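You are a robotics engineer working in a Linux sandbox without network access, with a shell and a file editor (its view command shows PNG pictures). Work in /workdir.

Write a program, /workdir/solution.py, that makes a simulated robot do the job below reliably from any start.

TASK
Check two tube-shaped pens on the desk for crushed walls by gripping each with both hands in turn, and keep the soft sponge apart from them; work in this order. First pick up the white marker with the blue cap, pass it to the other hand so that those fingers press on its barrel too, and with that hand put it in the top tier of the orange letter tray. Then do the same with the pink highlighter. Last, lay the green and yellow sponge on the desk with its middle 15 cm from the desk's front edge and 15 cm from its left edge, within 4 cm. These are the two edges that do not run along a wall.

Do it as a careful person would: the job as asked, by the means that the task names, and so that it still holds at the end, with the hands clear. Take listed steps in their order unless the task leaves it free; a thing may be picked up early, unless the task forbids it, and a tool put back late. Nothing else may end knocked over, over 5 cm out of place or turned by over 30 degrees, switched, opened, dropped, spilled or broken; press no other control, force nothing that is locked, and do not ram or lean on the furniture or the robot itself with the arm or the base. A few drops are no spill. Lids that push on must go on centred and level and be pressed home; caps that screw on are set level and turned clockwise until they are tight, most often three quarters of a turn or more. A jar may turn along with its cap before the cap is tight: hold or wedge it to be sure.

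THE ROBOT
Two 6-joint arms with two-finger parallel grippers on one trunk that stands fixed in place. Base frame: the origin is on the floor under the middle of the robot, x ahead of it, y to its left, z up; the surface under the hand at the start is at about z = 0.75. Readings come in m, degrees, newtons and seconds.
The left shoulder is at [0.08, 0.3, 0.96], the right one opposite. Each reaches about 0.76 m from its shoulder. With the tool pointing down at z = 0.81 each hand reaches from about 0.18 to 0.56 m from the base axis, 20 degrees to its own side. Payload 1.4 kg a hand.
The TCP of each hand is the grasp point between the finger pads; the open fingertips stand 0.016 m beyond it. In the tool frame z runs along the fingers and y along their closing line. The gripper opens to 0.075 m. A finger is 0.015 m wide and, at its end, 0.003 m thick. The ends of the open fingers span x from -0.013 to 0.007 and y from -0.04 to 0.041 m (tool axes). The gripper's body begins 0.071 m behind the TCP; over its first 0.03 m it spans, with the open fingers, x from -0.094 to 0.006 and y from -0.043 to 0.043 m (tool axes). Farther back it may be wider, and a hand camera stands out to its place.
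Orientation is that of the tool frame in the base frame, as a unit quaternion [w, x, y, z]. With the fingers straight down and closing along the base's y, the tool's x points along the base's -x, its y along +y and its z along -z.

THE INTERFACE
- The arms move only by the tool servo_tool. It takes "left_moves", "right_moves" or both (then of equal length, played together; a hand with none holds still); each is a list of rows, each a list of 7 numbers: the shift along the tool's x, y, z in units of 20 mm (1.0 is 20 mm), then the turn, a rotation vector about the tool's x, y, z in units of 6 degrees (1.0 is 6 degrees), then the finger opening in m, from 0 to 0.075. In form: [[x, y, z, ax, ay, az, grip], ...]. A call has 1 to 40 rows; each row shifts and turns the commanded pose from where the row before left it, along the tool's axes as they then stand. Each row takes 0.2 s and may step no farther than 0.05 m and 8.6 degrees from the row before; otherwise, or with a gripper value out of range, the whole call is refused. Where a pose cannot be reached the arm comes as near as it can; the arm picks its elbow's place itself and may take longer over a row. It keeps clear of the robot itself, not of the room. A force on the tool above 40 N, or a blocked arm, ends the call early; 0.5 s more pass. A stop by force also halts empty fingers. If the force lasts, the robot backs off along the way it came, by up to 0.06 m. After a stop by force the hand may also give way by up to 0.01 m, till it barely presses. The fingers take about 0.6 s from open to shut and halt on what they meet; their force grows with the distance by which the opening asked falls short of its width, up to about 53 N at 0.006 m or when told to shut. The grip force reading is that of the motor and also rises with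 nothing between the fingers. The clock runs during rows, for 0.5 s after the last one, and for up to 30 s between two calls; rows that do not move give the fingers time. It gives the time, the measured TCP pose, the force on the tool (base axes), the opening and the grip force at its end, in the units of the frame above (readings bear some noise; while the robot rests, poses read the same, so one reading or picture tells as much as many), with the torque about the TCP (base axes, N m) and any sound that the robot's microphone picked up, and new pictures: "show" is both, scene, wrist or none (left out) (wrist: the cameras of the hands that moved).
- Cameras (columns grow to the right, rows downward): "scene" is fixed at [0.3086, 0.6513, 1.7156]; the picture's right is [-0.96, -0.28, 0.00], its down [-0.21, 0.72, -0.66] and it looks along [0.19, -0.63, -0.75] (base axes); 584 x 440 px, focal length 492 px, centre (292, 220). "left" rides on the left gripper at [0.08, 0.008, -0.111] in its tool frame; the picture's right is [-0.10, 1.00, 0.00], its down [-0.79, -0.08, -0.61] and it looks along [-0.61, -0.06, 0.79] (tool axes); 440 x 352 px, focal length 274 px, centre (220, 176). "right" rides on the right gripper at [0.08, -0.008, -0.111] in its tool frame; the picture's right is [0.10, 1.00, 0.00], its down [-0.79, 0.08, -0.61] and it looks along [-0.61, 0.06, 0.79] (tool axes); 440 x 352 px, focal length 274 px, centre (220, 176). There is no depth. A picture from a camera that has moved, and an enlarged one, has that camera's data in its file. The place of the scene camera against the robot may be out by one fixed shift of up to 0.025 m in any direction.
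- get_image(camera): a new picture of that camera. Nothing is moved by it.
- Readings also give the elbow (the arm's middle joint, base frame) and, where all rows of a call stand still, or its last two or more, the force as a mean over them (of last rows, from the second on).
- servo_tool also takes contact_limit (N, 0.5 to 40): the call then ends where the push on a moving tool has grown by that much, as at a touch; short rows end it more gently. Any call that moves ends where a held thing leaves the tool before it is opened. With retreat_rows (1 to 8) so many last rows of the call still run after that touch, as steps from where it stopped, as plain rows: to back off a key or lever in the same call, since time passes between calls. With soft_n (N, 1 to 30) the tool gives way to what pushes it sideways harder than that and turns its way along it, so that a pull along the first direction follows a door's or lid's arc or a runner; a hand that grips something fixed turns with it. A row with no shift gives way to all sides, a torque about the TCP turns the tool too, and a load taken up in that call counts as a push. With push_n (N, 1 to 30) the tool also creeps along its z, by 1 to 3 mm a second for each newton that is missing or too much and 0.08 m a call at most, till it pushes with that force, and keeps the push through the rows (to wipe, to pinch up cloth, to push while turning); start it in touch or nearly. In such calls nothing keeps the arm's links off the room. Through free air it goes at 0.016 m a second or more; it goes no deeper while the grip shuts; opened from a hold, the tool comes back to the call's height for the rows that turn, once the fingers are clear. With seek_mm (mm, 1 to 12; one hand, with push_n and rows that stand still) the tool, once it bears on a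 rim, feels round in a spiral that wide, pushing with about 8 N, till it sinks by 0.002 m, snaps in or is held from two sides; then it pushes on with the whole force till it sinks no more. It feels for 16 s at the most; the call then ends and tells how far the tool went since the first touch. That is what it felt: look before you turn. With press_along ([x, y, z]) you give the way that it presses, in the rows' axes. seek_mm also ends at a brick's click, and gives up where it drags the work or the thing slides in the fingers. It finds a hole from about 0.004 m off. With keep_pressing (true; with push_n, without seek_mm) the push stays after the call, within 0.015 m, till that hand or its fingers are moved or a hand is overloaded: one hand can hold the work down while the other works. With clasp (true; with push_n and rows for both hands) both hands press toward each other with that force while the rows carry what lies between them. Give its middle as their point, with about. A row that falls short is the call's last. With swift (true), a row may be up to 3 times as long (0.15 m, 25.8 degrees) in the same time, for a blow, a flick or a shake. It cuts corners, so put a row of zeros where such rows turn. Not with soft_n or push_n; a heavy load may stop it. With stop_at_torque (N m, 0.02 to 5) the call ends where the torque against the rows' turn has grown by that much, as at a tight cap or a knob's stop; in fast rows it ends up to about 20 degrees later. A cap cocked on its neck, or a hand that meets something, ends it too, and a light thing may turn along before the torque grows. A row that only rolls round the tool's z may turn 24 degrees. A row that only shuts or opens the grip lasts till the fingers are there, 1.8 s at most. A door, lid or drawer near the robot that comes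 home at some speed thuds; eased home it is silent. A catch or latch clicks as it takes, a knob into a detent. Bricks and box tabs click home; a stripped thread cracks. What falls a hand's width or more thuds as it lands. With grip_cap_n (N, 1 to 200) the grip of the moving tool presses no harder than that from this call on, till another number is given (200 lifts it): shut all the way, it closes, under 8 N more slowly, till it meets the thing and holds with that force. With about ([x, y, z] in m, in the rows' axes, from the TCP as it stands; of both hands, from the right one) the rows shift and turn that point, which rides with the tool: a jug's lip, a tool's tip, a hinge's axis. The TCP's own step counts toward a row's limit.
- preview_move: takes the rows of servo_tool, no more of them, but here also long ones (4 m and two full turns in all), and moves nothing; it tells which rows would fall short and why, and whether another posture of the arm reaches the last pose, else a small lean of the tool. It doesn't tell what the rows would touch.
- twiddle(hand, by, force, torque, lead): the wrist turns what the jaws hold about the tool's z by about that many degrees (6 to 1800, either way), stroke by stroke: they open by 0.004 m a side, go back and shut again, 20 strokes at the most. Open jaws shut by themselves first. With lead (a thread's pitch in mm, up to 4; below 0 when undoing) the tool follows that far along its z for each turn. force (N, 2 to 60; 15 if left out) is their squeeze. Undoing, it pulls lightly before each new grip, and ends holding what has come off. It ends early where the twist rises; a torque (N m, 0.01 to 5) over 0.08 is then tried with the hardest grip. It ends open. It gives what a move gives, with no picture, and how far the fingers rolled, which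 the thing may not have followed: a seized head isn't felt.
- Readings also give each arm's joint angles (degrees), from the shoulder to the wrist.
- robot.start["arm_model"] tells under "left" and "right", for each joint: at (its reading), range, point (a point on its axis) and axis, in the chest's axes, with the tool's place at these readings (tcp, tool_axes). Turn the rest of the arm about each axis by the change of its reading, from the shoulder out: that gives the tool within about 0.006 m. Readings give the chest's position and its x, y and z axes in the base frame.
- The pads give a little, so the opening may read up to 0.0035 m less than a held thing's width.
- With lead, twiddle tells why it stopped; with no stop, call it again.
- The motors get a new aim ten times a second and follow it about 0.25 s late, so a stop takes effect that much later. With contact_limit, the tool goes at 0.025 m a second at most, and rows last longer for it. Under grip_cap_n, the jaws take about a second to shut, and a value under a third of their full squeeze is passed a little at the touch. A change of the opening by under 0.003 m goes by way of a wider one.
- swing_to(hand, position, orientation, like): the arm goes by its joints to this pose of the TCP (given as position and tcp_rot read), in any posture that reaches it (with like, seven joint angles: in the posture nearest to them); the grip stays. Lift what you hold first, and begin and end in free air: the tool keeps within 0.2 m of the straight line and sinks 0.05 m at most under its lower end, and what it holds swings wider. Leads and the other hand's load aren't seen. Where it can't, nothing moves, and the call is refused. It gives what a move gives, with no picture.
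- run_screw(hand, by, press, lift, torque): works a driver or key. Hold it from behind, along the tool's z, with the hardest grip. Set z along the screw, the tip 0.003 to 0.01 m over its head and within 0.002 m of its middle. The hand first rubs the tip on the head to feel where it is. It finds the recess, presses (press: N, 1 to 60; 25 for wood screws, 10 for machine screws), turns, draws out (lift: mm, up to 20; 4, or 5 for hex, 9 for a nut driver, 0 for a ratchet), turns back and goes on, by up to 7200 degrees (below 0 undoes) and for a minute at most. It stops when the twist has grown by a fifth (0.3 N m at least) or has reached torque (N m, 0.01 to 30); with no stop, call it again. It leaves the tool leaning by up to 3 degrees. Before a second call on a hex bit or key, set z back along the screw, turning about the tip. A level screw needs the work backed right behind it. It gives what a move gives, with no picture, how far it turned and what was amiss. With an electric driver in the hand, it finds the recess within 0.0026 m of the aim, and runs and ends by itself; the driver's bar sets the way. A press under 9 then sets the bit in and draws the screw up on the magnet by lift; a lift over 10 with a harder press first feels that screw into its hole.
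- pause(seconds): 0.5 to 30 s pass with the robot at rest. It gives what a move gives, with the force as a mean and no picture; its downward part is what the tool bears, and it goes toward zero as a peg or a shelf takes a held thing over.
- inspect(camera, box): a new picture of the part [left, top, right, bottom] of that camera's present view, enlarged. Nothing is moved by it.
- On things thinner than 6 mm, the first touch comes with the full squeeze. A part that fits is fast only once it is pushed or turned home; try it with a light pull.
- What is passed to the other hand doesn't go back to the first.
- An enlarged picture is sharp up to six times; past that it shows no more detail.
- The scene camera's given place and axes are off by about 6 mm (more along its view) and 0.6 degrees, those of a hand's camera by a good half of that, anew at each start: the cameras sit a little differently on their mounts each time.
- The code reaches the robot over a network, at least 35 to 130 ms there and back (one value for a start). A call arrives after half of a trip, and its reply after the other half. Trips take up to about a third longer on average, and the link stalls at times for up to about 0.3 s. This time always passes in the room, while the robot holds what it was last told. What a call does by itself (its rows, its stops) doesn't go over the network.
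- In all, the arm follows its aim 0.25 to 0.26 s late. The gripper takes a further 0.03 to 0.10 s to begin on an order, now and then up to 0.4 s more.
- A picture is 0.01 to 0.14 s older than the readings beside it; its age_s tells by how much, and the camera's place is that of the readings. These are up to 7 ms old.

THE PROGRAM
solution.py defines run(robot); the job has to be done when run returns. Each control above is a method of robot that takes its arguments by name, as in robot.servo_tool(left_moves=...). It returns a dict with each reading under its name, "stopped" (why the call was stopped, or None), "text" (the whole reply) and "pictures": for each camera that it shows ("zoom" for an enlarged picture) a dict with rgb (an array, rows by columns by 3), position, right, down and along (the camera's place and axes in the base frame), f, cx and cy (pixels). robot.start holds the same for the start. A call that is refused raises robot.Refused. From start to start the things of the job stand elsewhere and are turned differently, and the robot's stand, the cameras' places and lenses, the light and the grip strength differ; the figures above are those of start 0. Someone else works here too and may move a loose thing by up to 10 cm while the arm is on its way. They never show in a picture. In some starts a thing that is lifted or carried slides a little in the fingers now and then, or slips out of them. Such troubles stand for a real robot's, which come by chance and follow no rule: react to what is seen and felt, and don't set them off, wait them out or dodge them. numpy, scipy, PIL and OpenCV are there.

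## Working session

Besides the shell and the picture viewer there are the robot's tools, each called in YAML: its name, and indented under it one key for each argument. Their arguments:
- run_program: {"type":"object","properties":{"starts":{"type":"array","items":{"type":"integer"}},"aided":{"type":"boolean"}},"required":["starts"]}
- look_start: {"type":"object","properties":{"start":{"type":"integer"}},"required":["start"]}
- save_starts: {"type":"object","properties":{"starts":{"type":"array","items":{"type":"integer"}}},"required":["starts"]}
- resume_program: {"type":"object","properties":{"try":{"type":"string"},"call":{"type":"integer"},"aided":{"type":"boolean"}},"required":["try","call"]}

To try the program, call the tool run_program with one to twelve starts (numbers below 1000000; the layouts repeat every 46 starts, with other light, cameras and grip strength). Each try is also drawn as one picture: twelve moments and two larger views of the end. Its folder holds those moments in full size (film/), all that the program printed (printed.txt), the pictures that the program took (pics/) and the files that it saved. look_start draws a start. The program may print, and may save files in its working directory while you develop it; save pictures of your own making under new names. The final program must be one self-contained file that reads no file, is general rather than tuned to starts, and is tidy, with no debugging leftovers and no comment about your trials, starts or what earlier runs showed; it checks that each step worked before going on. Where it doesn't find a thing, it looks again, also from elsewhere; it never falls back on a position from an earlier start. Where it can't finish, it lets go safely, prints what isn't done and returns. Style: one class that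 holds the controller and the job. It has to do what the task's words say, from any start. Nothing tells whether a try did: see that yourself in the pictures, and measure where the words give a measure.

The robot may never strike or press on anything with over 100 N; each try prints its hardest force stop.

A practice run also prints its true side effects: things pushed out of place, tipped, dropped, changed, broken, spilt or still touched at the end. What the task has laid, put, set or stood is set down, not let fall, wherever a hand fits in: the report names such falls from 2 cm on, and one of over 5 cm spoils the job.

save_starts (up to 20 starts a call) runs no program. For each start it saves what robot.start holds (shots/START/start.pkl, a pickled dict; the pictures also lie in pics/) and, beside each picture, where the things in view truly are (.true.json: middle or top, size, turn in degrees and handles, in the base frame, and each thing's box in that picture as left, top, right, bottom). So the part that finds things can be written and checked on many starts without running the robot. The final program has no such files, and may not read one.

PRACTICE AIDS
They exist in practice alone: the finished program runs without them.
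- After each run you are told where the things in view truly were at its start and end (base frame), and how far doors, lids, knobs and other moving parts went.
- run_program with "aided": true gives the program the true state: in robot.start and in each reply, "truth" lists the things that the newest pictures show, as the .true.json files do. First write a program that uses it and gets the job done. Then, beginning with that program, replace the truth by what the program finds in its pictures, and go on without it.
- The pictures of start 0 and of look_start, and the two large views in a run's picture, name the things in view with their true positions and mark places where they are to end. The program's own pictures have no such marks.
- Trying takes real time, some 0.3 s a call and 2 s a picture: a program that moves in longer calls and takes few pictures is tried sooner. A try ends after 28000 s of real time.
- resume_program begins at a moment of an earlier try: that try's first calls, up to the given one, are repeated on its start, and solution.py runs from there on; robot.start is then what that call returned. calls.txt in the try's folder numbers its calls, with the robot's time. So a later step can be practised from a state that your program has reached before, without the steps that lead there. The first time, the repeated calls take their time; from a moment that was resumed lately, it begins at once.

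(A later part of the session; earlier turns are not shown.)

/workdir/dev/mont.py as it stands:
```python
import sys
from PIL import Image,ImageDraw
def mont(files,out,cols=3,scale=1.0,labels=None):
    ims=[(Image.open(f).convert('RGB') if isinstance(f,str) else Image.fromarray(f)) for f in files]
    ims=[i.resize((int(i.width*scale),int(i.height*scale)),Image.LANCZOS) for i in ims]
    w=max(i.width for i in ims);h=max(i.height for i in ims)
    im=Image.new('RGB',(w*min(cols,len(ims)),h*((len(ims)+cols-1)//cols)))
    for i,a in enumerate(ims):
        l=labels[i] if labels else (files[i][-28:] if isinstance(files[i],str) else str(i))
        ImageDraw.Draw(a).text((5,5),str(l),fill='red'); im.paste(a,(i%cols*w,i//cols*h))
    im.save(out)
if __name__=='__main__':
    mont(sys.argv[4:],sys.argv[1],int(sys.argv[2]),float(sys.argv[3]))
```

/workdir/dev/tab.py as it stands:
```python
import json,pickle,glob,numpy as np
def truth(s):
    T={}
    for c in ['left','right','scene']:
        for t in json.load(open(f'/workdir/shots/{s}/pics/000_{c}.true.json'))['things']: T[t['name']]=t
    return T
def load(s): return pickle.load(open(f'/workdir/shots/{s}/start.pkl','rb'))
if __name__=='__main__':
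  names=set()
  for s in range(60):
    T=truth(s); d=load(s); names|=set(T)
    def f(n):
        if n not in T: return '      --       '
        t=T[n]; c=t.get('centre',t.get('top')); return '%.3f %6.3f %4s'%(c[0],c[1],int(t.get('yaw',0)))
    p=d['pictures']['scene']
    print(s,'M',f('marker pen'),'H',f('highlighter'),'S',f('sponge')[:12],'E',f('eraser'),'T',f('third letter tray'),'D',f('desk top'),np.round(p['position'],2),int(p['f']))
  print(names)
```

View /workdir/v/a.png

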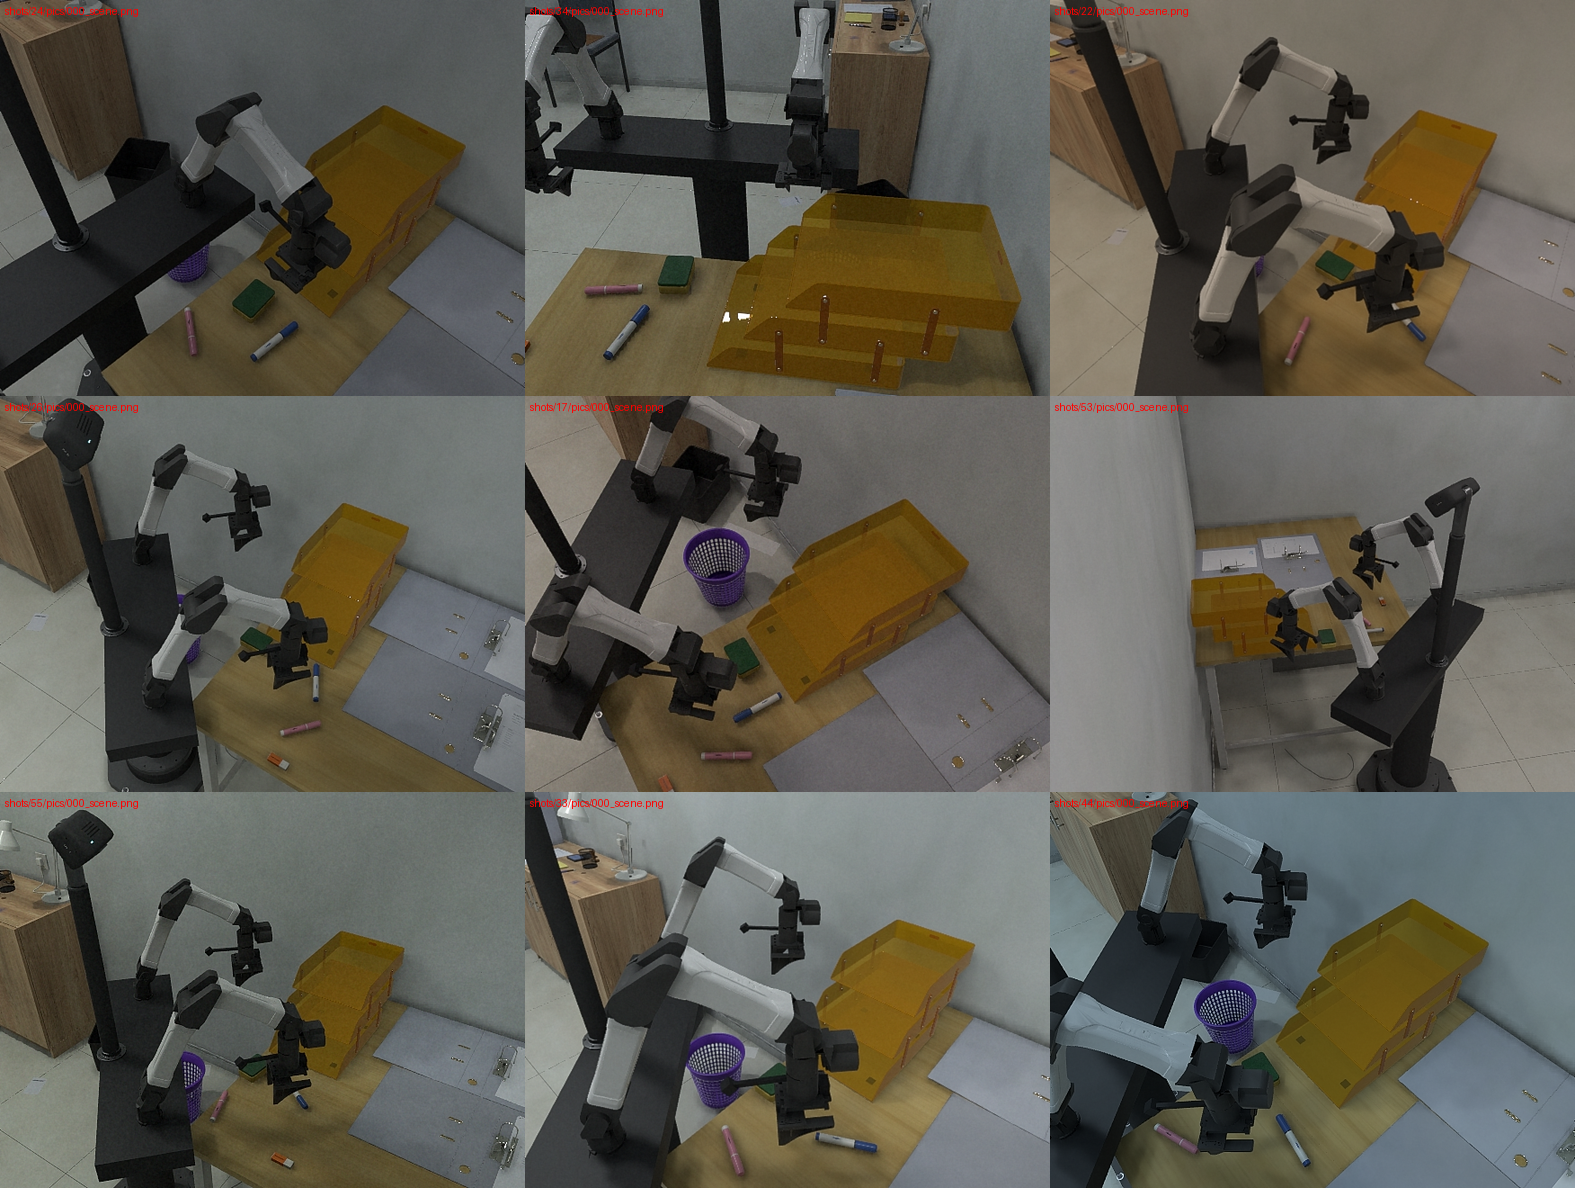

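```bash
cd /workdir; python3 - <<'E'
import sys; sys.path.insert(0,'dev')
from tab import *
for s in range(46):
    d=load(s); T=truth(s)
    if abs(d['left_position'][2]-0.885)>0.01 or abs(d['right_position'][2]-.885)>0.01 or abs(d['left_position'][0]-.397)>0.01 or s in(24,34): print(s,d['left_position'],d['right_position'],d['left_joint angles'],d['chest position'])
print([round(load(s)['pictures']['left']['f']) for s in range(60)])
for s in range(60):
    T=truth(s)
    if 'desk top' in T:
        D=np.array(T['desk top']['top'][:2]); a=np.radians(-45.4); R=np.array([[np.cos(a),np.sin(a)],[-np.sin(a),np.cos(a)]])
        g=lambda n:np.round(R@(np.array(T[n].get('centre',T[n].get('top'))[:2])-D)+[.6035,.4905],3) if n in T else None
        print(s,g('third letter tray'),T['third letter tray']['top'][2],g('three-tier letter tray'),g('sponge'),g('marker pen'),g('highlighter'),g('eraser'),g('voucher file cover'))
E
python3 dev/mont.py v/a.png 4 1 $(for s in 0 1 5 17 24 34; do echo shots/$s/pics/000_right.png shots/$s/pics/000_left.png; done)
```

```text
24 [0.3984, 0.3012, 0.8855] [0.3966, -0.2999, 0.8846] [0.2, 26.7, 0.0, 93.2, 59.8, 90.7, -0.2] [0.0001, -0.0, 0.9602]
34 [0.3069, 0.3007, 0.8851] [0.3968, -0.2994, 0.8843] [-0.3, 7.9, 0.0, 118.2, 53.5, 89.8, -0.2] [-0.0, 0.0001, 0.9597]
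[274, 274, 274, 274, 274, 274, 274, 274, 274, 274, 274, 274, 274, 274, 274, 274, 274, 274, 274, 274, 274, 274, 274, 274, 274, 274, 274, 274, 274, 274, 274, 274, 274, 274, 274, 274, 274, 274, 274, 274, 274, 274, 274, 274, 274, 274, 274, 274, 274, 274, 274, 274, 274, 274, 274, 274, 274, 274, 274, 274]
0 [0.176 0.741] 0.934 [0.176 0.592] [0.136 0.342] [0.314 0.231] [0.155 0.054] [0.328 0.045] [0.533 0.453]
3 [0.175 0.744] 0.934 [0.176 0.595] [0.163 0.348] [0.336 0.263] [0.263 0.259] [0.328 0.049] None
4 [0.176 0.727] 0.934 [0.176 0.577] [0.038 0.305] [0.247 0.255] [0.167 0.159] [0.328 0.03 ] None
5 [0.175 0.729] 0.934 [0.176 0.579] [0.191 0.319] [0.244 0.23 ] [0.275 0.118] [0.328 0.033] [0.533 0.453]
9 [0.143 0.789] 0.934 [0.143 0.64 ] [0.03  0.354] [0.196 0.331] [0.031 0.161] [0.296 0.093] [0.533 0.453]
11 [0.176 0.711] 0.934 [0.176 0.562] [0.041 0.295] [0.156 0.2  ] [0.064 0.09 ] [0.328 0.015] None
12 [0.176 0.712] 0.934 [0.176 0.562] [0.164 0.331] [0.263 0.296] [0.124 0.15 ] [0.328 0.016] [0.534 0.454]
13 [0.145 0.789] 0.934 [0.146 0.64 ] [0.084 0.29 ] [0.201 0.209] [0.293 0.246] [0.297 0.093] None
14 [0.13  0.788] 0.934 [0.13 0.64] [0.055 0.393] [0.26  0.357] [0.086 0.226] [0.282 0.092] [0.533 0.453]
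18 [0.176 0.738] 0.934 [0.175 0.589] [0.086 0.36 ] [0.257 0.345] [0.23  0.206] [0.328 0.042] [0.533 0.453]
19 [0.175 0.727] 0.934 [0.176 0.578] [0.048 0.318] [0.174 0.265] [0.31  0.103] [0.328 0.032] None
20 [0.175 0.741] 0.934 [0.176 0.592] [0.141 0.319] [0.278 0.262] [0.186 0.083] [0.328 0.046] None
21 [0.176 0.742] 0.934 [0.176 0.594] [0.056 0.294] [0.191 0.281] [0.219 0.116] [0.328 0.046] None
22 [0.176 0.756] 0.934 [0.175 0.607] [0.086 0.379] [0.311 0.352] [0.129 0.154] None [0.534 0.454]
26 [0.176 0.725] 0.934 [0.175 0.576] [0.042 0.348] [0.286 0.319] [0.327 0.153] [0.328 0.029] [0.533 0.453]
27 [0.128 0.789] 0.934 [0.129 0.64 ] [0.028 0.353] [0.222 0.208] [0.076 0.166] [0.281 0.094] [0.534 0.454]
29 [0.176 0.725] 0.934 [0.176 0.577] [0.071 0.287] [0.161 0.197] [0.132 0.044] [0.328 0.029] None
33 [0.128 0.789] 0.934 [0.128 0.639] [0.043 0.338] [0.275 0.318] [0.102 0.138] [0.28  0.093] [0.533 0.453]
36 [0.175 0.751] 0.934 [0.176 0.602] [0.144 0.349] [0.169 0.198] [0.289 0.139] [0.328 0.056] None
37 [0.148 0.789] 0.934 [0.148 0.639] [0.089 0.391] [0.251 0.351] [0.076 0.208] [0.3   0.093] [0.534 0.454]
40 [0.176 0.749] 0.934 [0.176 0.601] [0.053 0.34 ] [0.241 0.308] [0.078 0.21 ] [0.328 0.053] None
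43 [0.141 0.789] 0.934 [0.141 0.64 ] [0.116 0.364] [0.261 0.257] [0.157 0.269] [0.294 0.094] [0.534 0.454]
45 [0.136 0.788] 0.934 [0.136 0.639] [0.046 0.411] [0.071 0.336] [0.022 0.196] [0.289 0.093] [0.533 0.453]
46 [0.176 0.741] 0.934 [0.176 0.592] [0.136 0.342] [0.314 0.231] [0.155 0.054] [0.328 0.045] [0.533 0.453]
49 [0.175 0.744] 0.934 [0.176 0.595] [0.163 0.348] [0.336 0.263] [0.263 0.259] [0.328 0.049] None
50 [0.176 0.727] 0.934 [0.176 0.577] [0.038 0.305] [0.247 0.255] [0.167 0.159] [0.328 0.03 ] None
51 [0.175 0.729] 0.934 [0.176 0.579] [0.191 0.319] [0.244 0.23 ] [0.275 0.118] [0.328 0.033] [0.533 0.453]
53 [0.129 0.788] 0.934 [0.128 0.639] [0.039 0.411] [0.069 0.215] [0.164 0.219] [0.281 0.092] [0.533 0.453]
54 [0.145 0.789] 0.934 [0.144 0.64 ] [0.056 0.411] [0.132 0.309] [0.179 0.176] [0.298 0.092] [0.533 0.453]
55 [0.143 0.789] 0.934 [0.143 0.64 ] [0.03  0.354] [0.196 0.331] [0.031 0.161] [0.296 0.093] [0.533 0.453]
58 [0.176 0.712] 0.934 [0.176 0.562] [0.164 0.331] [0.263 0.296] [0.124 0.15 ] [0.328 0.016] [0.534 0.454]
```

View /workdir/v/a.png

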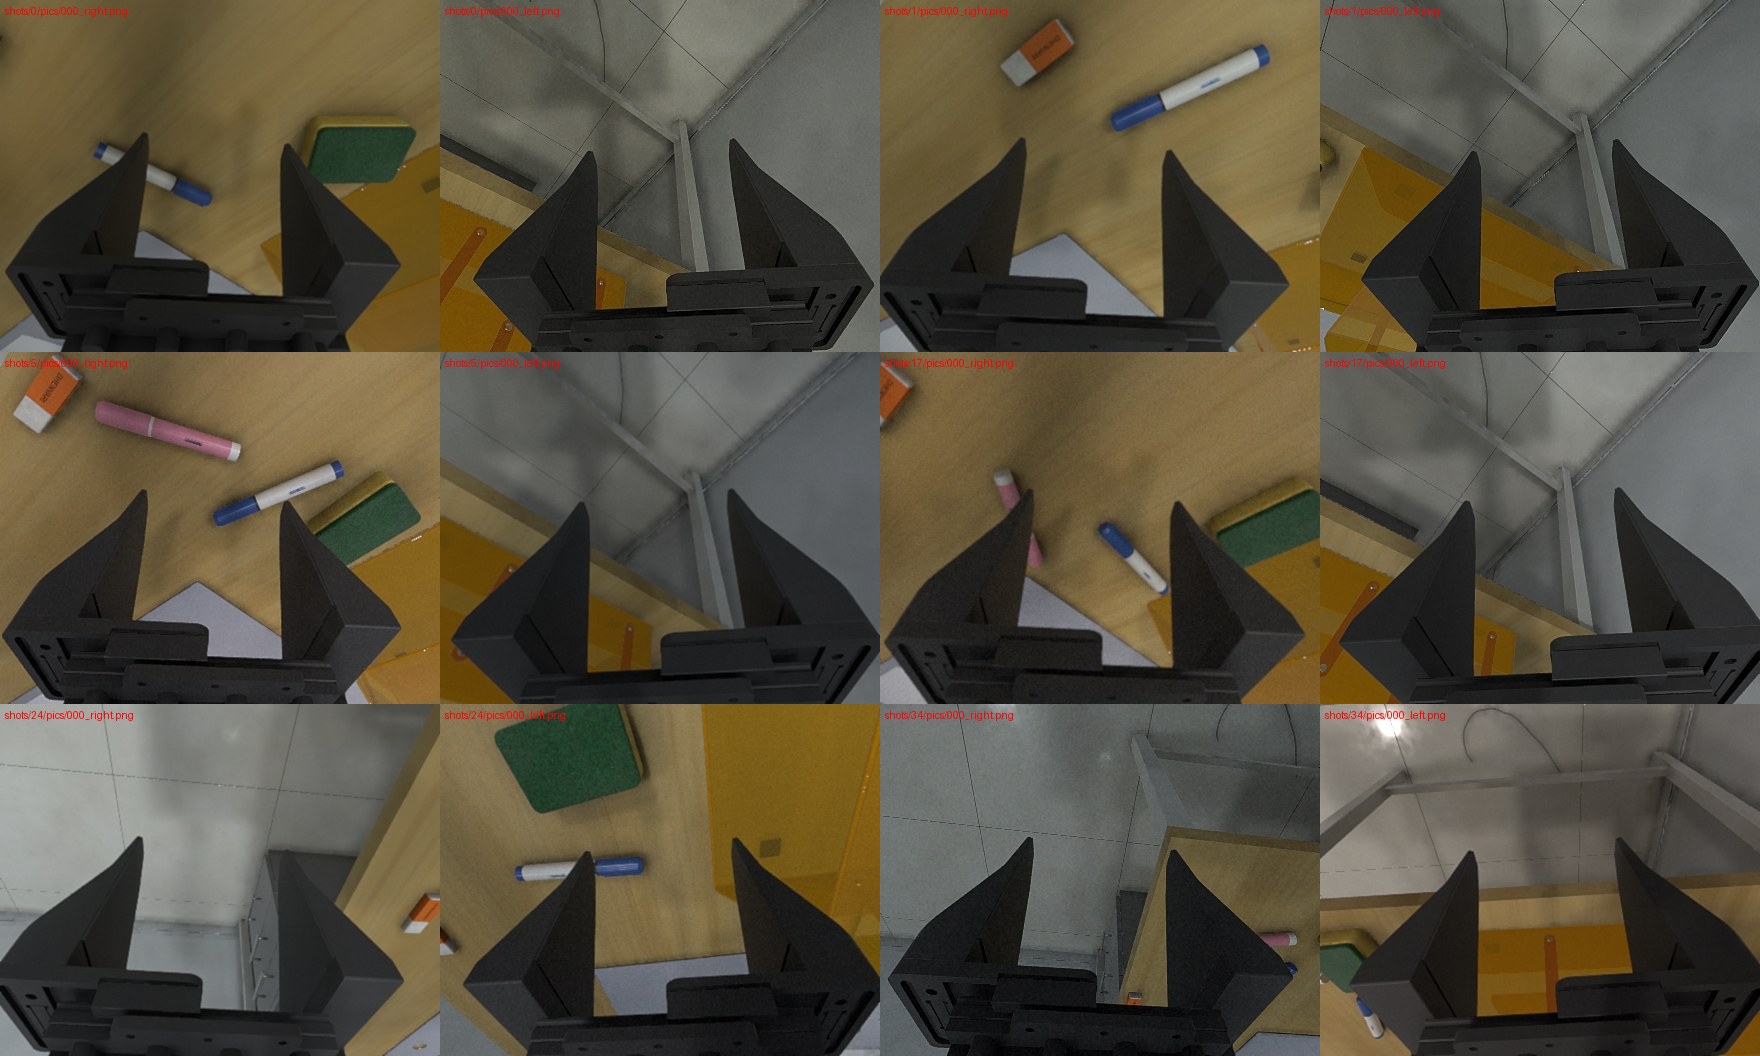

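```bash
cd /workdir; cat > dev/base.py <<'E'
import pickle
import numpy as np
from scipy.spatial.transform import Rotation as Rot

def quat(q): return Rot.from_quat([q[1],q[2],q[3],q[0]]).as_matrix()
def rv(v): return Rot.from_rotvec(np.radians(v)).as_matrix()
DOWN=np.diag([-1.,1,-1])
def tool(yaw,pitch=0,roll=0):
    return rv([0,0,yaw])@rv([0,-pitch,0])@rv([roll,0,0])@DOWN
class B:
    def __init__(s,robot):
        s.r=robot; s.last=robot.start; s.log=[('start',{},robot.start)]
        s.cmd={h:s.pose(h) for h in('left','right')}
        s.grip={h:.075 for h in s.cmd}
        s.T={t['name']:t for t in s.things(robot.start)}
    def things(s,r):
        t=r.get('truth',[])
        return t.get('things',[]) if isinstance(t,dict) else t
    def call(s,n,**k):
        r=getattr(s.r,n)(**k); s.log.append((n,k,r))
        if 'left_position' in r or 'right_position' in r: s.last={**s.last,**r}
        for t in s.things(r): s.T[t['name']]=t
        return r
    def pose(s,h): return np.array(s.last[h+'_position']),quat(s.last[h+'_tcp_rot'])
    def move(s,step=.03,ang=7,hold=0,**k):
        goals={h:k.pop(h) for h in('left','right') if h in k}
        n=1
        for h,(p,R) in goals.items():
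            p0,R0=s.cmd[h]
            n=max(n,int(np.ceil(np.linalg.norm(p-p0)/step)),int(np.ceil(np.degrees(Rot.from_matrix(R0.T@R).magnitude())/ang)))
        for h,(p,R) in goals.items():
            p0,R0=s.cmd[h]; w=np.degrees(Rot.from_matrix(R0.T@R).as_rotvec())/n; rows=[]; Rc=R0
            for i in range(n):
                rows.append([*map(float,Rc.T@(np.array(p)-p0)/n/.02),*map(float,w/6),s.grip[h]]); Rc=Rc@rv(w)
            k[h+'_moves']=rows+[[0]*6+[s.grip[h]]]*hold; s.cmd[h]=(np.array(p,float),R)
        r=s.call('servo_tool',**k)
        for h,(p,R) in goals.items():
            q,Q=s.pose(h)
            print('%.1f'%r['clock'],h,'cmd',np.round(p,3),'err mm',np.round((q-p)*1e3,1),'deg',np.round(np.degrees(Rot.from_matrix(Q@R.T).as_rotvec()),1),'F',r[h+'_contact_force'],'w',r[h+'_width'],r[h+'_gripper_force'],r[h+'_joint angles'],r['stopped'])
        return r
    def save(s): pickle.dump(s.log,open('log.pkl','wb'))
E
cat dev/base.py > solution.py; cat >> solution.py <<'E'
def run(robot):
    b=B(robot)
    try:
        print(type(robot.start['truth']))
        for i in range(3):
            r=b.move(right=b.cmd['right'])
        print(r['text'])
        r=b.call('inspect',camera='scene',box=[290,40,430,180]); print(r['text'],r.keys(),{k:v for k,v in r['pictures']['zoom'].items() if k!='rgb'},r['pictures']['zoom']['rgb'].shape)
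        r=b.call('inspect',camera='scene',box=[0,0,584,440]); print(r['pictures']['zoom']['rgb'].shape)
        r=b.call('inspect',camera='scene',box=[20,130,320,330]); print(r['pictures']['zoom']['rgb'].shape)
        r=b.call('inspect',camera='right',box=[0,0,440,352]); print(r['pictures']['zoom']['rgb'].shape)
        r=b.call('preview_move',right_moves=[[-20,0,0,0,0,0,.075]]); print(r)
        m=b.T['marker pen']; c=np.array(m['centre']); R=tool(m['yaw'])
        b.move(right=(c+[0,0,.1],R),show='wrist')
        for i in range(3): b.move(right=b.cmd['right'])
        for d in [.002]*5+[-.002]*5:
            b.move(right=(b.cmd['right'][0]+[0,d,0],R))
        for d in [.002]*5+[-.002]*5:
            b.move(right=(b.cmd['right'][0]+[0,0,d],R))
        for d in [.002]*5+[-.002]*5:
            b.move(right=(b.cmd['right'][0]+[d,0,0],R))
        b.move(right=(c+[0,0,.05],R),show='wrist')
        r=b.call('inspect',camera='right',box=[110,60,330,300]); print(r['pictures']['zoom']['rgb'].shape)
        b.move(right=(c+[0,0,.012],R),show='wrist',step=.01)
        b.grip['right']=0; b.move(right=b.cmd['right'],show='both')
        print(b.T['marker pen'])
        for p,a in [(c+[0,0,.1],(m['yaw'],0,0)),([.4,-.3,.9],(0,0,0)),([.4,-.3,.9],(-60,0,0)),([.4,-.3,.9],(0,45,0)),([.55,-.3,.95],(0,45,0)),([.65,-.3,.95],(0,45,0)),([.55,-.3,.95],(0,80,0)),([.4,-.1,.95],(45,60,0)),([.4,-.1,.95],(80,60,0)),([.4,-.1,.9],(30,0,0)),([.3,-.3,.85],(0,0,0))]:
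            b.move(right=(np.array(p),tool(*a)),show='both')
            t=b.T['marker pen']; q,Q=b.pose('right'); print('   pen in tool',np.round(Q.T@(t['centre']-q)*1e3,1),'base',np.round((t['centre']-q)*1e3,1),t)
    finally: b.save()
E
```

```text
(no output)
```

run_program:
  starts: [0]
  aided: true

```text
start 0: the program ran to its end; ended at 57 s after 57 calls; force stops 0; side effects: marker blue is still touched; picture: runs/005_start0/film.png
truly, at the start (base frame, m): marker pen middle [0.506, -0.353, 0.759], turned 60.0 degrees; third letter tray top [0.772, 0.103, 0.934], turned -46.0 degrees; highlighter middle [0.268, -0.364, 0.758], turned 77.0 degrees; sponge middle [0.46, -0.148, 0.766]; desk top top [0.894, -0.377, 0.75], turned -45.0 degrees; eraser middle [0.383, -0.494, 0.756], turned -45.0 degrees; lower front tray link middle [0.636, -0.03, 0.825], turned to 0.0 degrees (shut 0.0, open 39.0); upper front tray link middle [0.689, 0.022, 0.914], turned to 0.0 degrees (shut 0.0, open 39.0); second tray tier middle [0.735, 0.067, 0.856], turned to 0.0 degrees (shut 0.0, open 39.0); three-tier letter tray middle [0.666, -0.001, 0.784], turned -46.0 degrees; lower rear tray link middle [0.758, 0.09, 0.825], turned to 0.0 degrees (shut 0.0, open 39.0); third tray tier middle [0.788, 0.119, 0.945], turned to 0.0 degrees (shut 0.0, open 39.0); upper rear tray link middle [0.811, 0.142, 0.914], turned to 0.0 degrees (shut 0.0, open 39.0); voucher file cover middle [0.818, -0.353, 0.752], turned to -0.0 degrees (shut 101.0, open 0.0)
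truly, at the end (base frame, m): marker pen middle [0.3, -0.298, 0.835], turned -3.0 degrees; third letter tray top [0.772, 0.103, 0.934], turned -46.0 degrees; highlighter middle [0.268, -0.364, 0.758], turned 77.0 degrees; sponge middle [0.46, -0.148, 0.766]; desk top top [0.894, -0.377, 0.75], turned -45.0 degrees; eraser middle [0.383, -0.494, 0.756], turned -45.0 degrees; upper front tray link middle [0.689, 0.022, 0.914], turned to 0.0 degrees (shut 0.0, open 39.0); second tray tier middle [0.735, 0.067, 0.856], turned to 0.0 degrees (shut 0.0, open 39.0); lower front tray link middle [0.636, -0.03, 0.825], turned to 0.0 degrees (shut 0.0, open 39.0); three-tier letter tray middle [0.666, -0.001, 0.784], turned -46.0 degrees; lower rear tray link middle [0.758, 0.09, 0.825], turned to 0.0 degrees (shut 0.0, open 39.0); third tray tier middle [0.788, 0.119, 0.945], turned to 0.0 degrees (shut 0.0, open 39.0); upper rear tray link middle [0.811, 0.142, 0.914], turned to 0.0 degrees (shut 0.0, open 39.0)
truly, parts that move: lower front tray link turns from 0 (shut) to 39 (open) degrees: 0 at the start, 0 to 0 on the way, 0 at the end; upper front tray link turns from 0 (shut) to 39 (open) degrees: 0 at the start, 0 to 0 on the way, 0 at the end; second tray tier turns from 0 (shut) to 39 (open) degrees: 0 at the start, 0 to 0 on the way, 0 at the end; lower rear tray link turns from 0 (shut) to 39 (open) degrees: 0 at the start, 0 to 0 on the way, 0 at the end; third tray tier turns from 0 (shut) to 39 (open) degrees: 0 at the start, 0 to 0 on the way, 0 at the end; upper rear tray link turns from 0 (shut) to 39 (open) degrees: 0 at the start, 0 to 0 on the way, 0 at the end; voucher file cover turns from 101 (shut) to 0 (open) degrees: -0 at the start, -0 to -0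 on the way, -0 at the end; voucher file spine turns from 90 (shut) to 0 (open) degrees: 0 at the start, 0 to 0 on the way, 0 at the end
8 right cmd [ 0.55 -0.3   0.95] err mm [-0.9 -0.3  2.3] deg [-0.1 -0.3 -0.3] F [-6.6, 0.0, -1.7] w 0.0156 52.5 [0.0, 18.5, 0.0, 98.5, 17.7, 90.3, 0.1] None
   pen in tool [ 3.9 -2.6 15. ] base [  7.9  -2.7 -13.3] {'name': 'marker pen', 'centre': [0.557, -0.303, 0.939], 'size': [0.135, 0.02, 0.018], 'yaw': -3.0, 'tilt': 42, 'foot_top_z': [0.887, 0.992]}
46.2 right cmd [ 0.65 -0.3   0.95] err mm [-2.1 -0.9  3.4] deg [-0.1 -0.3 -0.3] F [-10.6, -0.5, -3.0] w 0.0156 53.1 [0.0, 41.7, 0.0, 62.8, 30.1, 90.3, 0.1] None
   pen in tool [ 3.8 -4.  15.2] base [  8.1  -4.1 -13.4] {'name': 'marker pen', 'centre': [0.656, -0.305, 0.94], 'size': [0.135, 0.02, 0.018], 'yaw': -3.0, 'tilt': 42, 'foot_top_z': [0.888, 0.992]}
47.8 right cmd [ 0.55 -0.3   0.95] err mm [ 1.2 -0.4 -5.7] deg [-0.1  1.2 -0.2] F [7.0, -0.4, -2.7] w 0.0156 52.9 [0.1, 15.0, 0.0, 134.6, -48.3, 90.4, 0.0] None
   pen in tool [ 5.5 -1.5 15.2] base [13.8 -1.6 -8.3] {'name': 'marker pen', 'centre': [0.565, -0.302, 0.936], 'size': [0.135, 0.02, 0.018], 'yaw': -7.0, 'tilt': 76, 'foot_top_z': [0.868, 1.004]}
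50.2 right cmd [ 0.4  -0.1   0.95] err mm [-0.7 -2.4 -7.4] deg [-0.1  1.  -0.6] F [1.1, -0.3, -1.5] w 0.0156 53.0 [23.9, -6.0, 0.0, 137.5, -8.9, 72.2, -10.3] None
   pen in tool [ 6.7 -1.7 11.5] base [  5.7   3.4 -11.6] {'name': 'marker pen', 'centre': [0.405, -0.099, 0.931], 'size': [0.135, 0.02, 0.018], 'yaw': 40.0, 'tilt': 57, 'foot_top_z': [0.87, 0.993]}
51.8 right cmd [ 0.4  -0.1   0.95] err mm [-0.7 -0.2 -0.7] deg [-0.3  0.4 -0.3] F [-3.5, 0.9, -0.9] w 0.0156 53.4 [14.2, 6.5, 0.0, 118.3, 20.0, 38.1, -47.8] None
   pen in tool [ 2.4  2.7 10.5] base [-1.3  8.2 -7.3] {'name': 'marker pen', 'centre': [0.398, -0.092, 0.942], 'size': [0.135, 0.02, 0.018], 'yaw': 74.0, 'tilt': 59, 'foot_top_z': [0.88, 1.005]}
54.6 right cmd [ 0.4 -0.1  0.9] err mm [ 0.2 -0.7  2.1] deg [ 0.4 -0.2  0. ] F [-6.5, -3.5, -2.5] w 0.0156 52.7 [30.2, 38.8, 0.0, 70.2, 70.6, 89.7, 0.2] None
   pen in tool [ 3.3 -3.2 15.1] base [ -1.2  -4.3 -15.1] {'name': 'marker pen', 'centre': [0.399, -0.105, 0.887], 'size': [0.135, 0.02, 0.018], 'yaw': 28.0, 'tilt': 2, 'foot_top_z': [0.876, 0.899]}
56.8 right cmd [ 0.3  -0.3   0.85] err mm [ 1.1  1.1 -1.1] deg [-0.1  0.6 -0.3] F [3.8, 0.0, -1.4] w 0.0156 52.7 [0.2, 11.3, 0.0, 123.6, 45.8, 90.0, 0.5] None
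   pen in tool [ 1.   0.9 13.9] base [ -1.1   0.9 -13.9] {'name': 'marker pen', 'centre': [0.3, -0.298, 0.835], 'size': [0.135, 0.02, 0.018], 'yaw': -3.0, 'tilt': 3, 'foot_top_z': [0.822, 0.847]}
```

```bash
cd /workdir; cut -c1-330 runs/005_start0/printed.txt | head -95; ls runs/005_start0 runs/005_start0/pics runs/005_start0/film
```

```text
<class 'list'>
0.8 right cmd [ 0.398 -0.298  0.884] err mm [0.  0.2 0. ] deg [0.1 0.  0. ] F [0.2, 0.6, -0.6] w 0.075 0.0 [0.3, 26.8, 0.0, 93.3, 59.8, 89.6, -0.3] None
1.6 right cmd [ 0.398 -0.298  0.884] err mm [0.  0.2 0. ] deg [0.1 0.  0. ] F [0.1, 0.3, -0.2] w 0.075 0.0 [0.3, 26.8, 0.0, 93.3, 59.8, 89.6, -0.3] None
2.3 right cmd [ 0.398 -0.298  0.884] err mm [0.  0.2 0. ] deg [0.1 0.  0. ] F [0.5, 0.2, 0.1] w 0.075 0.0 [0.3, 26.8, 0.0, 93.3, 59.8, 89.6, -0.3] None
clock: 2.3
left_position: [0.3974, 0.3016, 0.8853]
left_tcp_rot: [0.002, 0.002, 1.0, 0.003]
left_contact_force: [-0.7, -0.6, 0.0]
left_mean force: [0.02, -0.02, 0.31]
left_moment: [0.02, 0.0, 0.01]
left_width: 0.075
left_gripper_force: 0.1
left_joint angles: [-0.1, 26.7, 0.0, 93.2, 59.9, 90.3, -0.3]
left_elbow: [0.1981, 0.2999, 1.1959]
right_position: [0.3975, -0.2977, 0.8843]
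right_tcp_rot: [0.001, -0.005, 1.0, 0.004]
right_contact_force: [0.5, 0.2, 0.1]
right_mean force: [0.12, 0.26, -0.18]
right_moment: [0.0, 0.02, -0.01]
right_width: 0.075
right_gripper_force: 0.0
right_joint angles: [0.3, 26.8, 0.0, 93.3, 59.8, 89.6, -0.3]
right_elbow: [0.199, -0.2989, 1.1962]
right joints allow a turn about the tool's z of: [120.0, -120.0]
chest position: [-0.0, -0.0, 0.9598]
chest axes: [[1.0, 0.0, 0.0], [0.0, 1.0, 0.0], [0.0, 0.0, 1.0]]
3.14 times; it has an f, cx and cy of its own dict_keys(['stopped', 'text', '3.14 times; it has an f, cx and cy of its own', 'truth', 'pictures']) {'position': array([0.3086, 0.6513, 1.7156]), 'right': array([-0.9599, -0.2804,  0.    ]), 'down': array([-0.2106,  0.7209, -0.6603]), 'along': array([ 0.1851, -0.6338, -0.751 ]), 'f'
(440, 584, 3)
(440, 584, 3)
(352, 440, 3)
{'stopped': None, 'text': 'right hand would fall short: row 1 (row 1: joint 4 at its end (1 is at the shoulder); short by 0.275 m and 0.0 degrees; no clear posture reaches the last pose from here)', 'right hand would fall short': 'row 1 (row 1: joint 4 at its end (1 is at the shoulder); short by 0.275 m and 0.0 degrees; no clear
5.0 right cmd [ 0.506 -0.353  0.859] err mm [-0.2  2.1  3.1] deg [ 0.3 -0.2 -0.3] F [-8.9, 0.9, -0.8] w 0.075 0.1 [-1.6, 48.3, 0.0, 63.0, 68.5, 89.8, -61.4] None
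5.8 right cmd [ 0.506 -0.353  0.859] err mm [0.  2.  3.2] deg [ 0.3 -0.2 -0.3] F [-6.3, 1.6, -0.4] w 0.075 0.1 [-1.7, 48.3, 0.0, 63.0, 68.4, 89.8, -61.4] None
6.6 right cmd [ 0.506 -0.353  0.859] err mm [0.  2.  3.2] deg [ 0.2 -0.3 -0.3] F [-6.0, 0.5, -0.8] w 0.075 0.2 [-1.7, 48.3, 0.0, 63.0, 68.4, 89.8, -61.4] None
7.4 right cmd [ 0.506 -0.353  0.859] err mm [0.  2.  3.2] deg [ 0.2 -0.3 -0.3] F [-6.1, 0.5, -0.8] w 0.075 0.1 [-1.7, 48.3, 0.0, 63.0, 68.4, 89.8, -61.4] None
8.2 right cmd [ 0.506 -0.351  0.859] err mm [0.3 0.7 3.1] deg [ 0.3 -0.2 -0.3] F [-4.7, 0.3, 0.1] w 0.075 0.1 [-1.6, 48.4, 0.0, 62.8, 68.5, 89.8, -61.4] None
8.9 right cmd [ 0.506 -0.349  0.859] err mm [ 0.3 -0.3  3.2] deg [ 0.3 -0.2 -0.1] F [-5.8, 0.4, -0.3] w 0.075 0.1 [-1.4, 48.4, 0.0, 62.8, 68.5, 89.8, -61.4] None
9.7 right cmd [ 0.506 -0.347  0.859] err mm [ 0.4 -1.3  3.4] deg [ 0.3 -0.2  0. ] F [-4.2, -0.9, 0.9] w 0.075 0.1 [-1.4, 48.4, 0.0, 62.8, 68.5, 89.8, -61.3] None
10.5 right cmd [ 0.506 -0.345  0.859] err mm [ 0.6 -1.9  3.2] deg [ 0.2 -0.3  0. ] F [-2.9, 0.5, -0.1] w 0.075 0.1 [-1.2, 48.4, 0.0, 62.8, 68.5, 89.8, -61.2] None
11.2 right cmd [ 0.506 -0.343  0.859] err mm [ 0.7 -1.9  3.4] deg [ 0.3 -0.2  0. ] F [-2.6, -0.1, -0.5] w 0.075 0.1 [-0.9, 48.4, 0.0, 62.8, 68.5, 89.8, -60.9] None
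12.0 right cmd [ 0.506 -0.345  0.859] err mm [ 0.6 -0.4  3.3] deg [ 0.3 -0.2  0. ] F [-3.5, -0.6, 0.0] w 0.075 0.1 [-1.0, 48.4, 0.0, 62.8, 68.6, 89.8, -60.9] None
12.8 right cmd [ 0.506 -0.347  0.859] err mm [0.4 1.1 3.2] deg [ 0.2 -0.3 -0.1] F [-4.3, -0.6, -0.5] w 0.075 0.0 [-1.1, 48.4, 0.0, 62.8, 68.6, 89.8, -61.0] None
13.6 right cmd [ 0.506 -0.349  0.859] err mm [0.6 2.  3.3] deg [ 0.2 -0.1 -0.3] F [-3.9, -0.1, -1.2] w 0.075 0.0 [-1.2, 48.4, 0.0, 62.8, 68.6, 89.8, -61.0] None
14.3 right cmd [ 0.506 -0.351  0.859] err mm [0.2 2.8 3.2] deg [ 0.2 -0.1 -0.3] F [-5.4, 0.7, -0.3] w 0.075 0.0 [-1.3, 48.4, 0.0, 62.8, 68.6, 89.8, -61.1] None
15.1 right cmd [ 0.506 -0.353  0.859] err mm [0.6 2.3 3.4] deg [ 0.2 -0.1 -0.3] F [-1.6, 0.2, -0.3] w 0.075 0.1 [-1.6, 48.4, 0.0, 62.7, 68.6, 89.8, -61.4] None
15.9 right cmd [ 0.506 -0.353  0.861] err mm [-0.5  2.3  1.3] deg [ 0.2 -0.  -0.3] F [-6.0, 0.1, -0.8] w 0.075 0.0 [-1.6, 48.4, 0.0, 62.7, 68.8, 89.8, -61.4] None
16.7 right cmd [ 0.506 -0.353  0.863] err mm [0.2 2.3 1.8] deg [ 0.2 -0.1 -0.3] F [-0.8, 0.2, -0.6] w 0.075 0.1 [-1.6, 48.4, 0.0, 62.2, 69.2, 89.8, -61.4] None
17.4 right cmd [ 0.506 -0.353  0.865] err mm [-1.   2.5  0.1] deg [ 0.2  0.1 -0.3] F [0.4, -0.2, -1.0] w 0.075 0.1 [-1.6, 48.4, 0.0, 62.1, 69.6, 89.8, -61.4] None
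18.2 right cmd [ 0.506 -0.353  0.867] err mm [-0.9  2.   0.5] deg [ 0.2  0.3 -0.3] F [-8.3, 1.0, -0.9] w 0.075 0.0 [-1.7, 48.4, 0.0, 61.5, 70.2, 89.8, -61.4] None
19.0 right cmd [ 0.506 -0.353  0.869] err mm [-0.3  1.4  0.6] deg [ 0.2  0.1 -0.3] F [-7.1, 0.2, -1.8] w 0.075 0.0 [-1.7, 48.4, 0.0, 61.1, 70.6, 89.8, -61.5] None
19.8 right cmd [ 0.506 -0.353  0.867] err mm [0.  1.4 2.6] deg [ 0.3  0.  -0.3] F [-2.8, 1.3, -0.2] w 0.075 0.0 [-1.7, 48.4, 0.0, 61.1, 70.5, 89.8, -61.5] None
20.5 right cmd [ 0.506 -0.353  0.865] err mm [0.9 1.8 4.3] deg [ 0.3 -0.2 -0.3] F [-0.2, 0.6, 1.3] w 0.075 0.1 [-1.7, 48.4, 0.0, 61.1, 70.3, 89.8, -61.5] None
21.3 right cmd [ 0.506 -0.353  0.863] err mm [1.6 1.5 4.7] deg [ 0.2 -0.4 -0.3] F [3.9, 0.3, 1.5] w 0.075 0.0 [-1.7, 48.4, 0.0, 61.4, 69.7, 89.8, -61.5] None
22.1 right cmd [ 0.506 -0.353  0.861] err mm [1.4 1.3 4.6] deg [ 0.2 -0.4 -0.3] F [0.7, 1.2, 2.3] w 0.075 0.0 [-1.7, 48.4, 0.0, 61.9, 69.3, 89.8, -61.5] None
22.9 right cmd [ 0.506 -0.353  0.859] err mm [1.5 1.4 5.8] deg [ 0.1 -0.5 -0.3] F [0.4, 0.3, 2.7] w 0.075 0.1 [-1.7, 48.5, 0.0, 62.1, 69.0, 89.8, -61.5] None
23.6 right cmd [ 0.508 -0.353  0.859] err mm [-0.5  1.3  4. ] deg [ 0.2 -0.1 -0.3] F [-6.1, 0.2, -0.7] w 0.075 0.0 [-1.7, 48.8, 0.0, 61.8, 69.2, 89.8, -61.5] None
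24.4 right cmd [ 0.51  -0.353  0.859] err mm [0.  1.5 3.2] deg [ 0.3 -0.2 -0.3] F [-6.4, 0.2, 0.0] w 0.075 0.1 [-1.7, 49.5, 0.0, 60.8, 69.4, 89.8, -61.5] None
25.2 right cmd [ 0.512 -0.353  0.859] err mm [-0.3  1.5  3.4] deg [ 0.3 -0.2 -0.3] F [-11.4, -0.1, -1.2] w 0.075 0.1 [-1.7, 50.0, 0.0, 59.9, 69.9, 89.8, -61.5] None
25.9 right cmd [ 0.514 -0.353  0.859] err mm [-0.5  1.   3.4] deg [ 0.3 -0.2 -0.3] F [-7.3, 0.8, -0.6] w 0.075 0.1 [-1.7, 50.5, 0.0, 58.9, 70.3, 89.8, -61.5] None
26.7 right cmd [ 0.516 -0.353  0.859] err mm [-0.6  1.   3.4] deg [ 0.2 -0.3 -0.2] F [-6.9, 1.0, -0.4] w 0.075 0.1 [-1.7, 51.1, 0.0, 57.9, 70.7, 89.8, -61.5] None
27.5 right cmd [ 0.514 -0.353  0.859] err mm [1.7 1.5 3.5] deg [ 0.1 -0.5 -0.2] F [1.6, 0.6, 1.2] w 0.075 0.0 [-1.7, 51.0, 0.0, 57.9, 70.6, 89.8, -61.5] None
28.3 right cmd [ 0.512 -0.353  0.859] err mm [0.3 1.3 0. ] deg [ 0.2  0.4 -0.3] F [3.0, -0.2, -0.8] w 0.075 0.1 [-1.7, 51.0, 0.0, 58.8, 70.5, 89.8, -61.5] None
29.0 right cmd [ 0.51  -0.353  0.859] err mm [-0.2  1.3 -3.8] deg [ 0.2  0.8 -0.3] F [5.3, -0.3, 0.2] w 0.075 0.0 [-1.7, 51.0, 0.0, 59.7, 70.1, 89.8, -61.5] None
29.8 right cmd [ 0.508 -0.353  0.859] err mm [-0.5  1.6 -5.8] deg [ 0.2  1.  -0.3] F [11.1, -0.5, -0.1] w 0.075 0.2 [-1.7, 50.7, 0.0, 60.7, 69.6, 89.8, -61.5] None
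30.6 right cmd [ 0.506 -0.353  0.859] err mm [-0.7  1.4 -5.5] deg [ 0.2  1.  -0.3] F [6.5, 0.6, 0.4] w 0.075 0.0 [-1.7, 50.1, 0.0, 61.9, 69.1, 89.8, -61.5] None
31.6 right cmd [ 0.506 -0.353  0.809] err mm [3.7 1.  8.2] deg [ 0.2 -1.  -0.3] F [2.8, 0.2, 2.1] w 0.075 0.1 [-1.8, 51.1, 0.0, 68.3, 59.7, 89.8, -61.5] None
(352, 440, 3)
33.0 right cmd [ 0.506 -0.353  0.771] err mm [3.1 1.  7. ] deg [ 0.2 -0.7 -0.3] F [-2.8, 0.8, 3.0] w 0.075 0.0 [-1.8, 54.6, 0.0, 71.2, 53.6, 89.8, -61.5] None
34.2 right cmd [ 0.506 -0.353  0.771] err mm [1.1 1.  3.7] deg [ 0.3 -0.5 -0.3] F [-1.3, 0.3, 1.5] w 0.0156 53.0 [-1.8, 54.6, 0.0, 72.0, 53.0, 89.8, -61.5] None
{'name': 'marker pen', 'centre': [0.506, -0.353, 0.759], 'size': [0.135, 0.02, 0.018], 'yaw': 58.0, 'tilt': 1, 'foot_top_z': [0.75, 0.768]}
35.4 right cmd [ 0.506 -0.353  0.859] err mm [-2.   1.2 -7.1] deg [ 0.3  0.9 -0.3] F [-1.2, 0.9, -1.8] w 0.0156 52.7 [-1.8, 49.7, 0.0, 62.9, 68.3, 89.8, -61.5] None
   pen in tool [ 1.5 -0.  15.9] base [ -1.   -1.2 -15.9] {'name': 'marker pen', 'centre': [0.503, -0.353, 0.836], 'size': [0.135, 0.02, 0.018], 'yaw': 58.0, 'tilt': 1, 'foot_top_z': [0.826, 0.845]}
37.8 right cmd [ 0.4 -0.3  0.9] err mm [ 0.6 -0.3 -2.7] deg [0.2 0.6 0.2] F [5.6, -0.6, -0.2] w 0.0156 53.0 [-0.1, 27.4, 0.0, 89.4, 63.8, 89.8, -0.3] None
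   pen in tool [ 1.5 -1.8 14.3] base [ -1.6  -1.7 -14.3] {'name': 'marker pen', 'centre': [0.399, -0.302, 0.883], 'size': [0.135, 0.02, 0.018], 'yaw': -2.0, 'tilt': 3, 'foot_top_z': [0.871, 0.896]}
40.2 right cmd [ 0.4 -0.3  0.9] err mm [-0.8  2.  -2.9] deg [0.3 0.8 0.7] F [2.0, -0.4, 0.0] w 0.0156 52.7 [-5.8, 23.0, 0.0, 95.9, 61.8, 89.8, 53.6] None
   pen in tool [ 0.8  0.5 13.1] base [ -0.2   1.  -13.1] {'name': 'marker pen', 'centre': [0.399, -0.297, 0.884], 'size': [0.135, 0.02, 0.018], 'yaw': -61.0, 'tilt': 5, 'foot_top_z': [0.869, 0.899]}
43.0 right cmd [ 0.4 -0.3  0.9] err mm [-0.4  0.1 -1.8] deg [-0.2  0.7 -0.4] F [3.9, 0.4, 0.5] w 0.0156 53.0 [0.3, -8.4, 0.0, 140.6, 3.5, 90.6, 0.4] None
   pen in tool [ 3.9  0.  14.6] base [  7.4  -0.1 -13.2] {'name': 'marker pen', 'centre': [0.407, -0.3, 0.885], 'size': [0.135, 0.02, 0.018], 'yaw': -3.0, 'tilt': 42, 'foot_top_z': [0.833, 0.936]}
44.8 right cmd [ 0.55 -0.3   0.95] err mm [-0.9 -0.3  2.3] deg [-0.1 -0.3 -0.3] F [-6.6, 0.0, -1.7] w 0.0156 52.5 [0.0, 18.5, 0.0, 98.5, 17.7, 90.3, 0.1] None
   pen in tool [ 3.9 -2.6 15. ] base [  7.9  -2.7 -13.3] {'name': 'marker pen', 'centre': [0.557, -0.303, 0.939], 'size': [0.135, 0.02, 0.018], 'yaw': -3.0, 'tilt': 42, 'foot_top_z': [0.887, 0.992]}
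46.2 right cmd [ 0.65 -0.3   0.95] err mm [-2.1 -0.9  3.4] deg [-0.1 -0.3 -0.3] F [-10.6, -0.5, -3.0] w 0.0156 53.1 [0.0, 41.7, 0.0, 62.8, 30.1, 90.3, 0.1] None
   pen in tool [ 3.8 -4.  15.2] base [  8.1  -4.1 -13.4] {'name': 'marker pen', 'centre': [0.656, -0.305, 0.94], 'size': [0.135, 0.02, 0.018], 'yaw': -3.0, 'tilt': 42, 'foot_top_z': [0.888, 0.992]}
47.8 right cmd [ 0.55 -0.3   0.95] err mm [ 1.2 -0.4 -5.7] deg [-0.1  1.2 -0.2] F [7.0, -0.4, -2.7] w 0.0156 52.9 [0.1, 15.0, 0.0, 134.6, -48.3, 90.4, 0.0] None
   pen in tool [ 5.5 -1.5 15.2] base [13.8 -1.6 -8.3] {'name': 'marker pen', 'centre': [0.565, -0.302, 0.936], 'size': [0.135, 0.02, 0.018], 'yaw': -7.0, 'tilt': 76, 'foot_top_z': [0.868, 1.004]}
50.2 right cmd [ 0.4  -0.1   0.95] err mm [-0.7 -2.4 -7.4] deg [-0.1  1.  -0.6] F [1.1, -0.3, -1.5] w 0.0156 53.0 [23.9, -6.0, 0.0, 137.5, -8.9, 72.2, -10.3] None
   pen in tool [ 6.7 -1.7 11.5] base [  5.7   3.4 -11.6] {'name': 'marker pen', 'centre': [0.405, -0.099, 0.931], 'size': [0.135, 0.02, 0.018], 'yaw': 40.0, 'tilt': 57, 'foot_top_z': [0.87, 0.993]}
51.8 right cmd [ 0.4  -0.1   0.95] err mm [-0.7 -0.2 -0.7] deg [-0.3  0.4 -0.3] F [-3.5, 0.9, -0.9] w 0.0156 53.4 [14.2, 6.5, 0.0, 118.3, 20.0, 38.1, -47.8] None
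   pen in tool [ 2.4  2.7 10.5] base [-1.3  8.2 -7.3] {'name': 'marker pen', 'centre': [0.398, -0.092, 0.942], 'size': [0.135, 0.02, 0.018], 'yaw': 74.0, 'tilt': 59, 'foot_top_z': [0.88, 1.005]}
54.6 right cmd [ 0.4 -0.1  0.9] err mm [ 0.2 -0.7  2.1] deg [ 0.4 -0.2  0. ] F [-6.5, -3.5, -2.5] w 0.0156 52.7 [30.2, 38.8, 0.0, 70.2, 70.6, 89.7, 0.2] None
   pen in tool [ 3.3 -3.2 15.1] base [ -1.2  -4.3 -15.1] {'name': 'marker pen', 'centre': [0.399, -0.105, 0.887], 'size': [0.135, 0.02, 0.018], 'yaw': 28.0, 'tilt': 2, 'foot_top_z': [0.876, 0.899]}
56.8 right cmd [ 0.3  -0.3   0.85] err mm [ 1.1  1.1 -1.1] deg [-0.1  0.6 -0.3] F [3.8, 0.0, -1.4] w 0.0156 52.7 [0.2, 11.3, 0.0, 123.6, 45.8, 90.0, 0.5] None
   pen in tool [ 1.   0.9 13.9] base [ -1.1   0.9 -13.9] {'name': 'marker pen', 'centre': [0.3, -0.298, 0.835], 'size': [0.135, 0.02, 0.018], 'yaw': -3.0, 'tilt': 3, 'foot_top_z': [0.822, 0.847]}
runs/005_start0:
calls.txt
film
film.png
log.pkl
pics
printed.txt
solution.py

runs/005_start0/film:
00_0s.png
01_10s.png
02_16s.png
03_27s.png
04_34s.png
05_38s.png
06_40s.png
07_45s.png
08_48s.png
09_52s.png
10_55s.png
11_57s.png

runs/005_start0/pics:
000_left.json
000_left.png
000_right.json
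000_right.png
000_scene.json
000_scene.png
004_zoom.json
004_zoom.png
005_zoom.json
005_zoom.png
006_zoom.json
006_zoom.png
007_zoom.json
007_zoom.png
009_right.json
009_right.png
048_right.json
048_right.png
049_zoom.json
049_zoom.png
050_right.json
050_right.png
052_right.json
052_right.png
052_scene.json
052_scene.png
053_right.json
053_right.png
053_scene.json
053_scene.png
054_right.json
054_right.png
054_scene.json
054_scene.png
055_right.json
055_right.png
055_scene.json
055_scene.png
056_right.json
056_right.png
056_scene.json
056_scene.png
057_right.json
057_right.png
057_scene.json
057_scene.png
058_right.json
058_right.png
058_scene.json
058_scene.png
059_right.json
059_right.png
059_scene.json
059_scene.png
060_right.json
060_right.png
060_scene.json
060_scene.png
061_right.json
061_right.png
061_scene.json
061_scene.png
062_right.json
062_right.png
062_scene.json
062_scene.png
063_right.json
063_right.png
063_scene.json
063_scene.png
```

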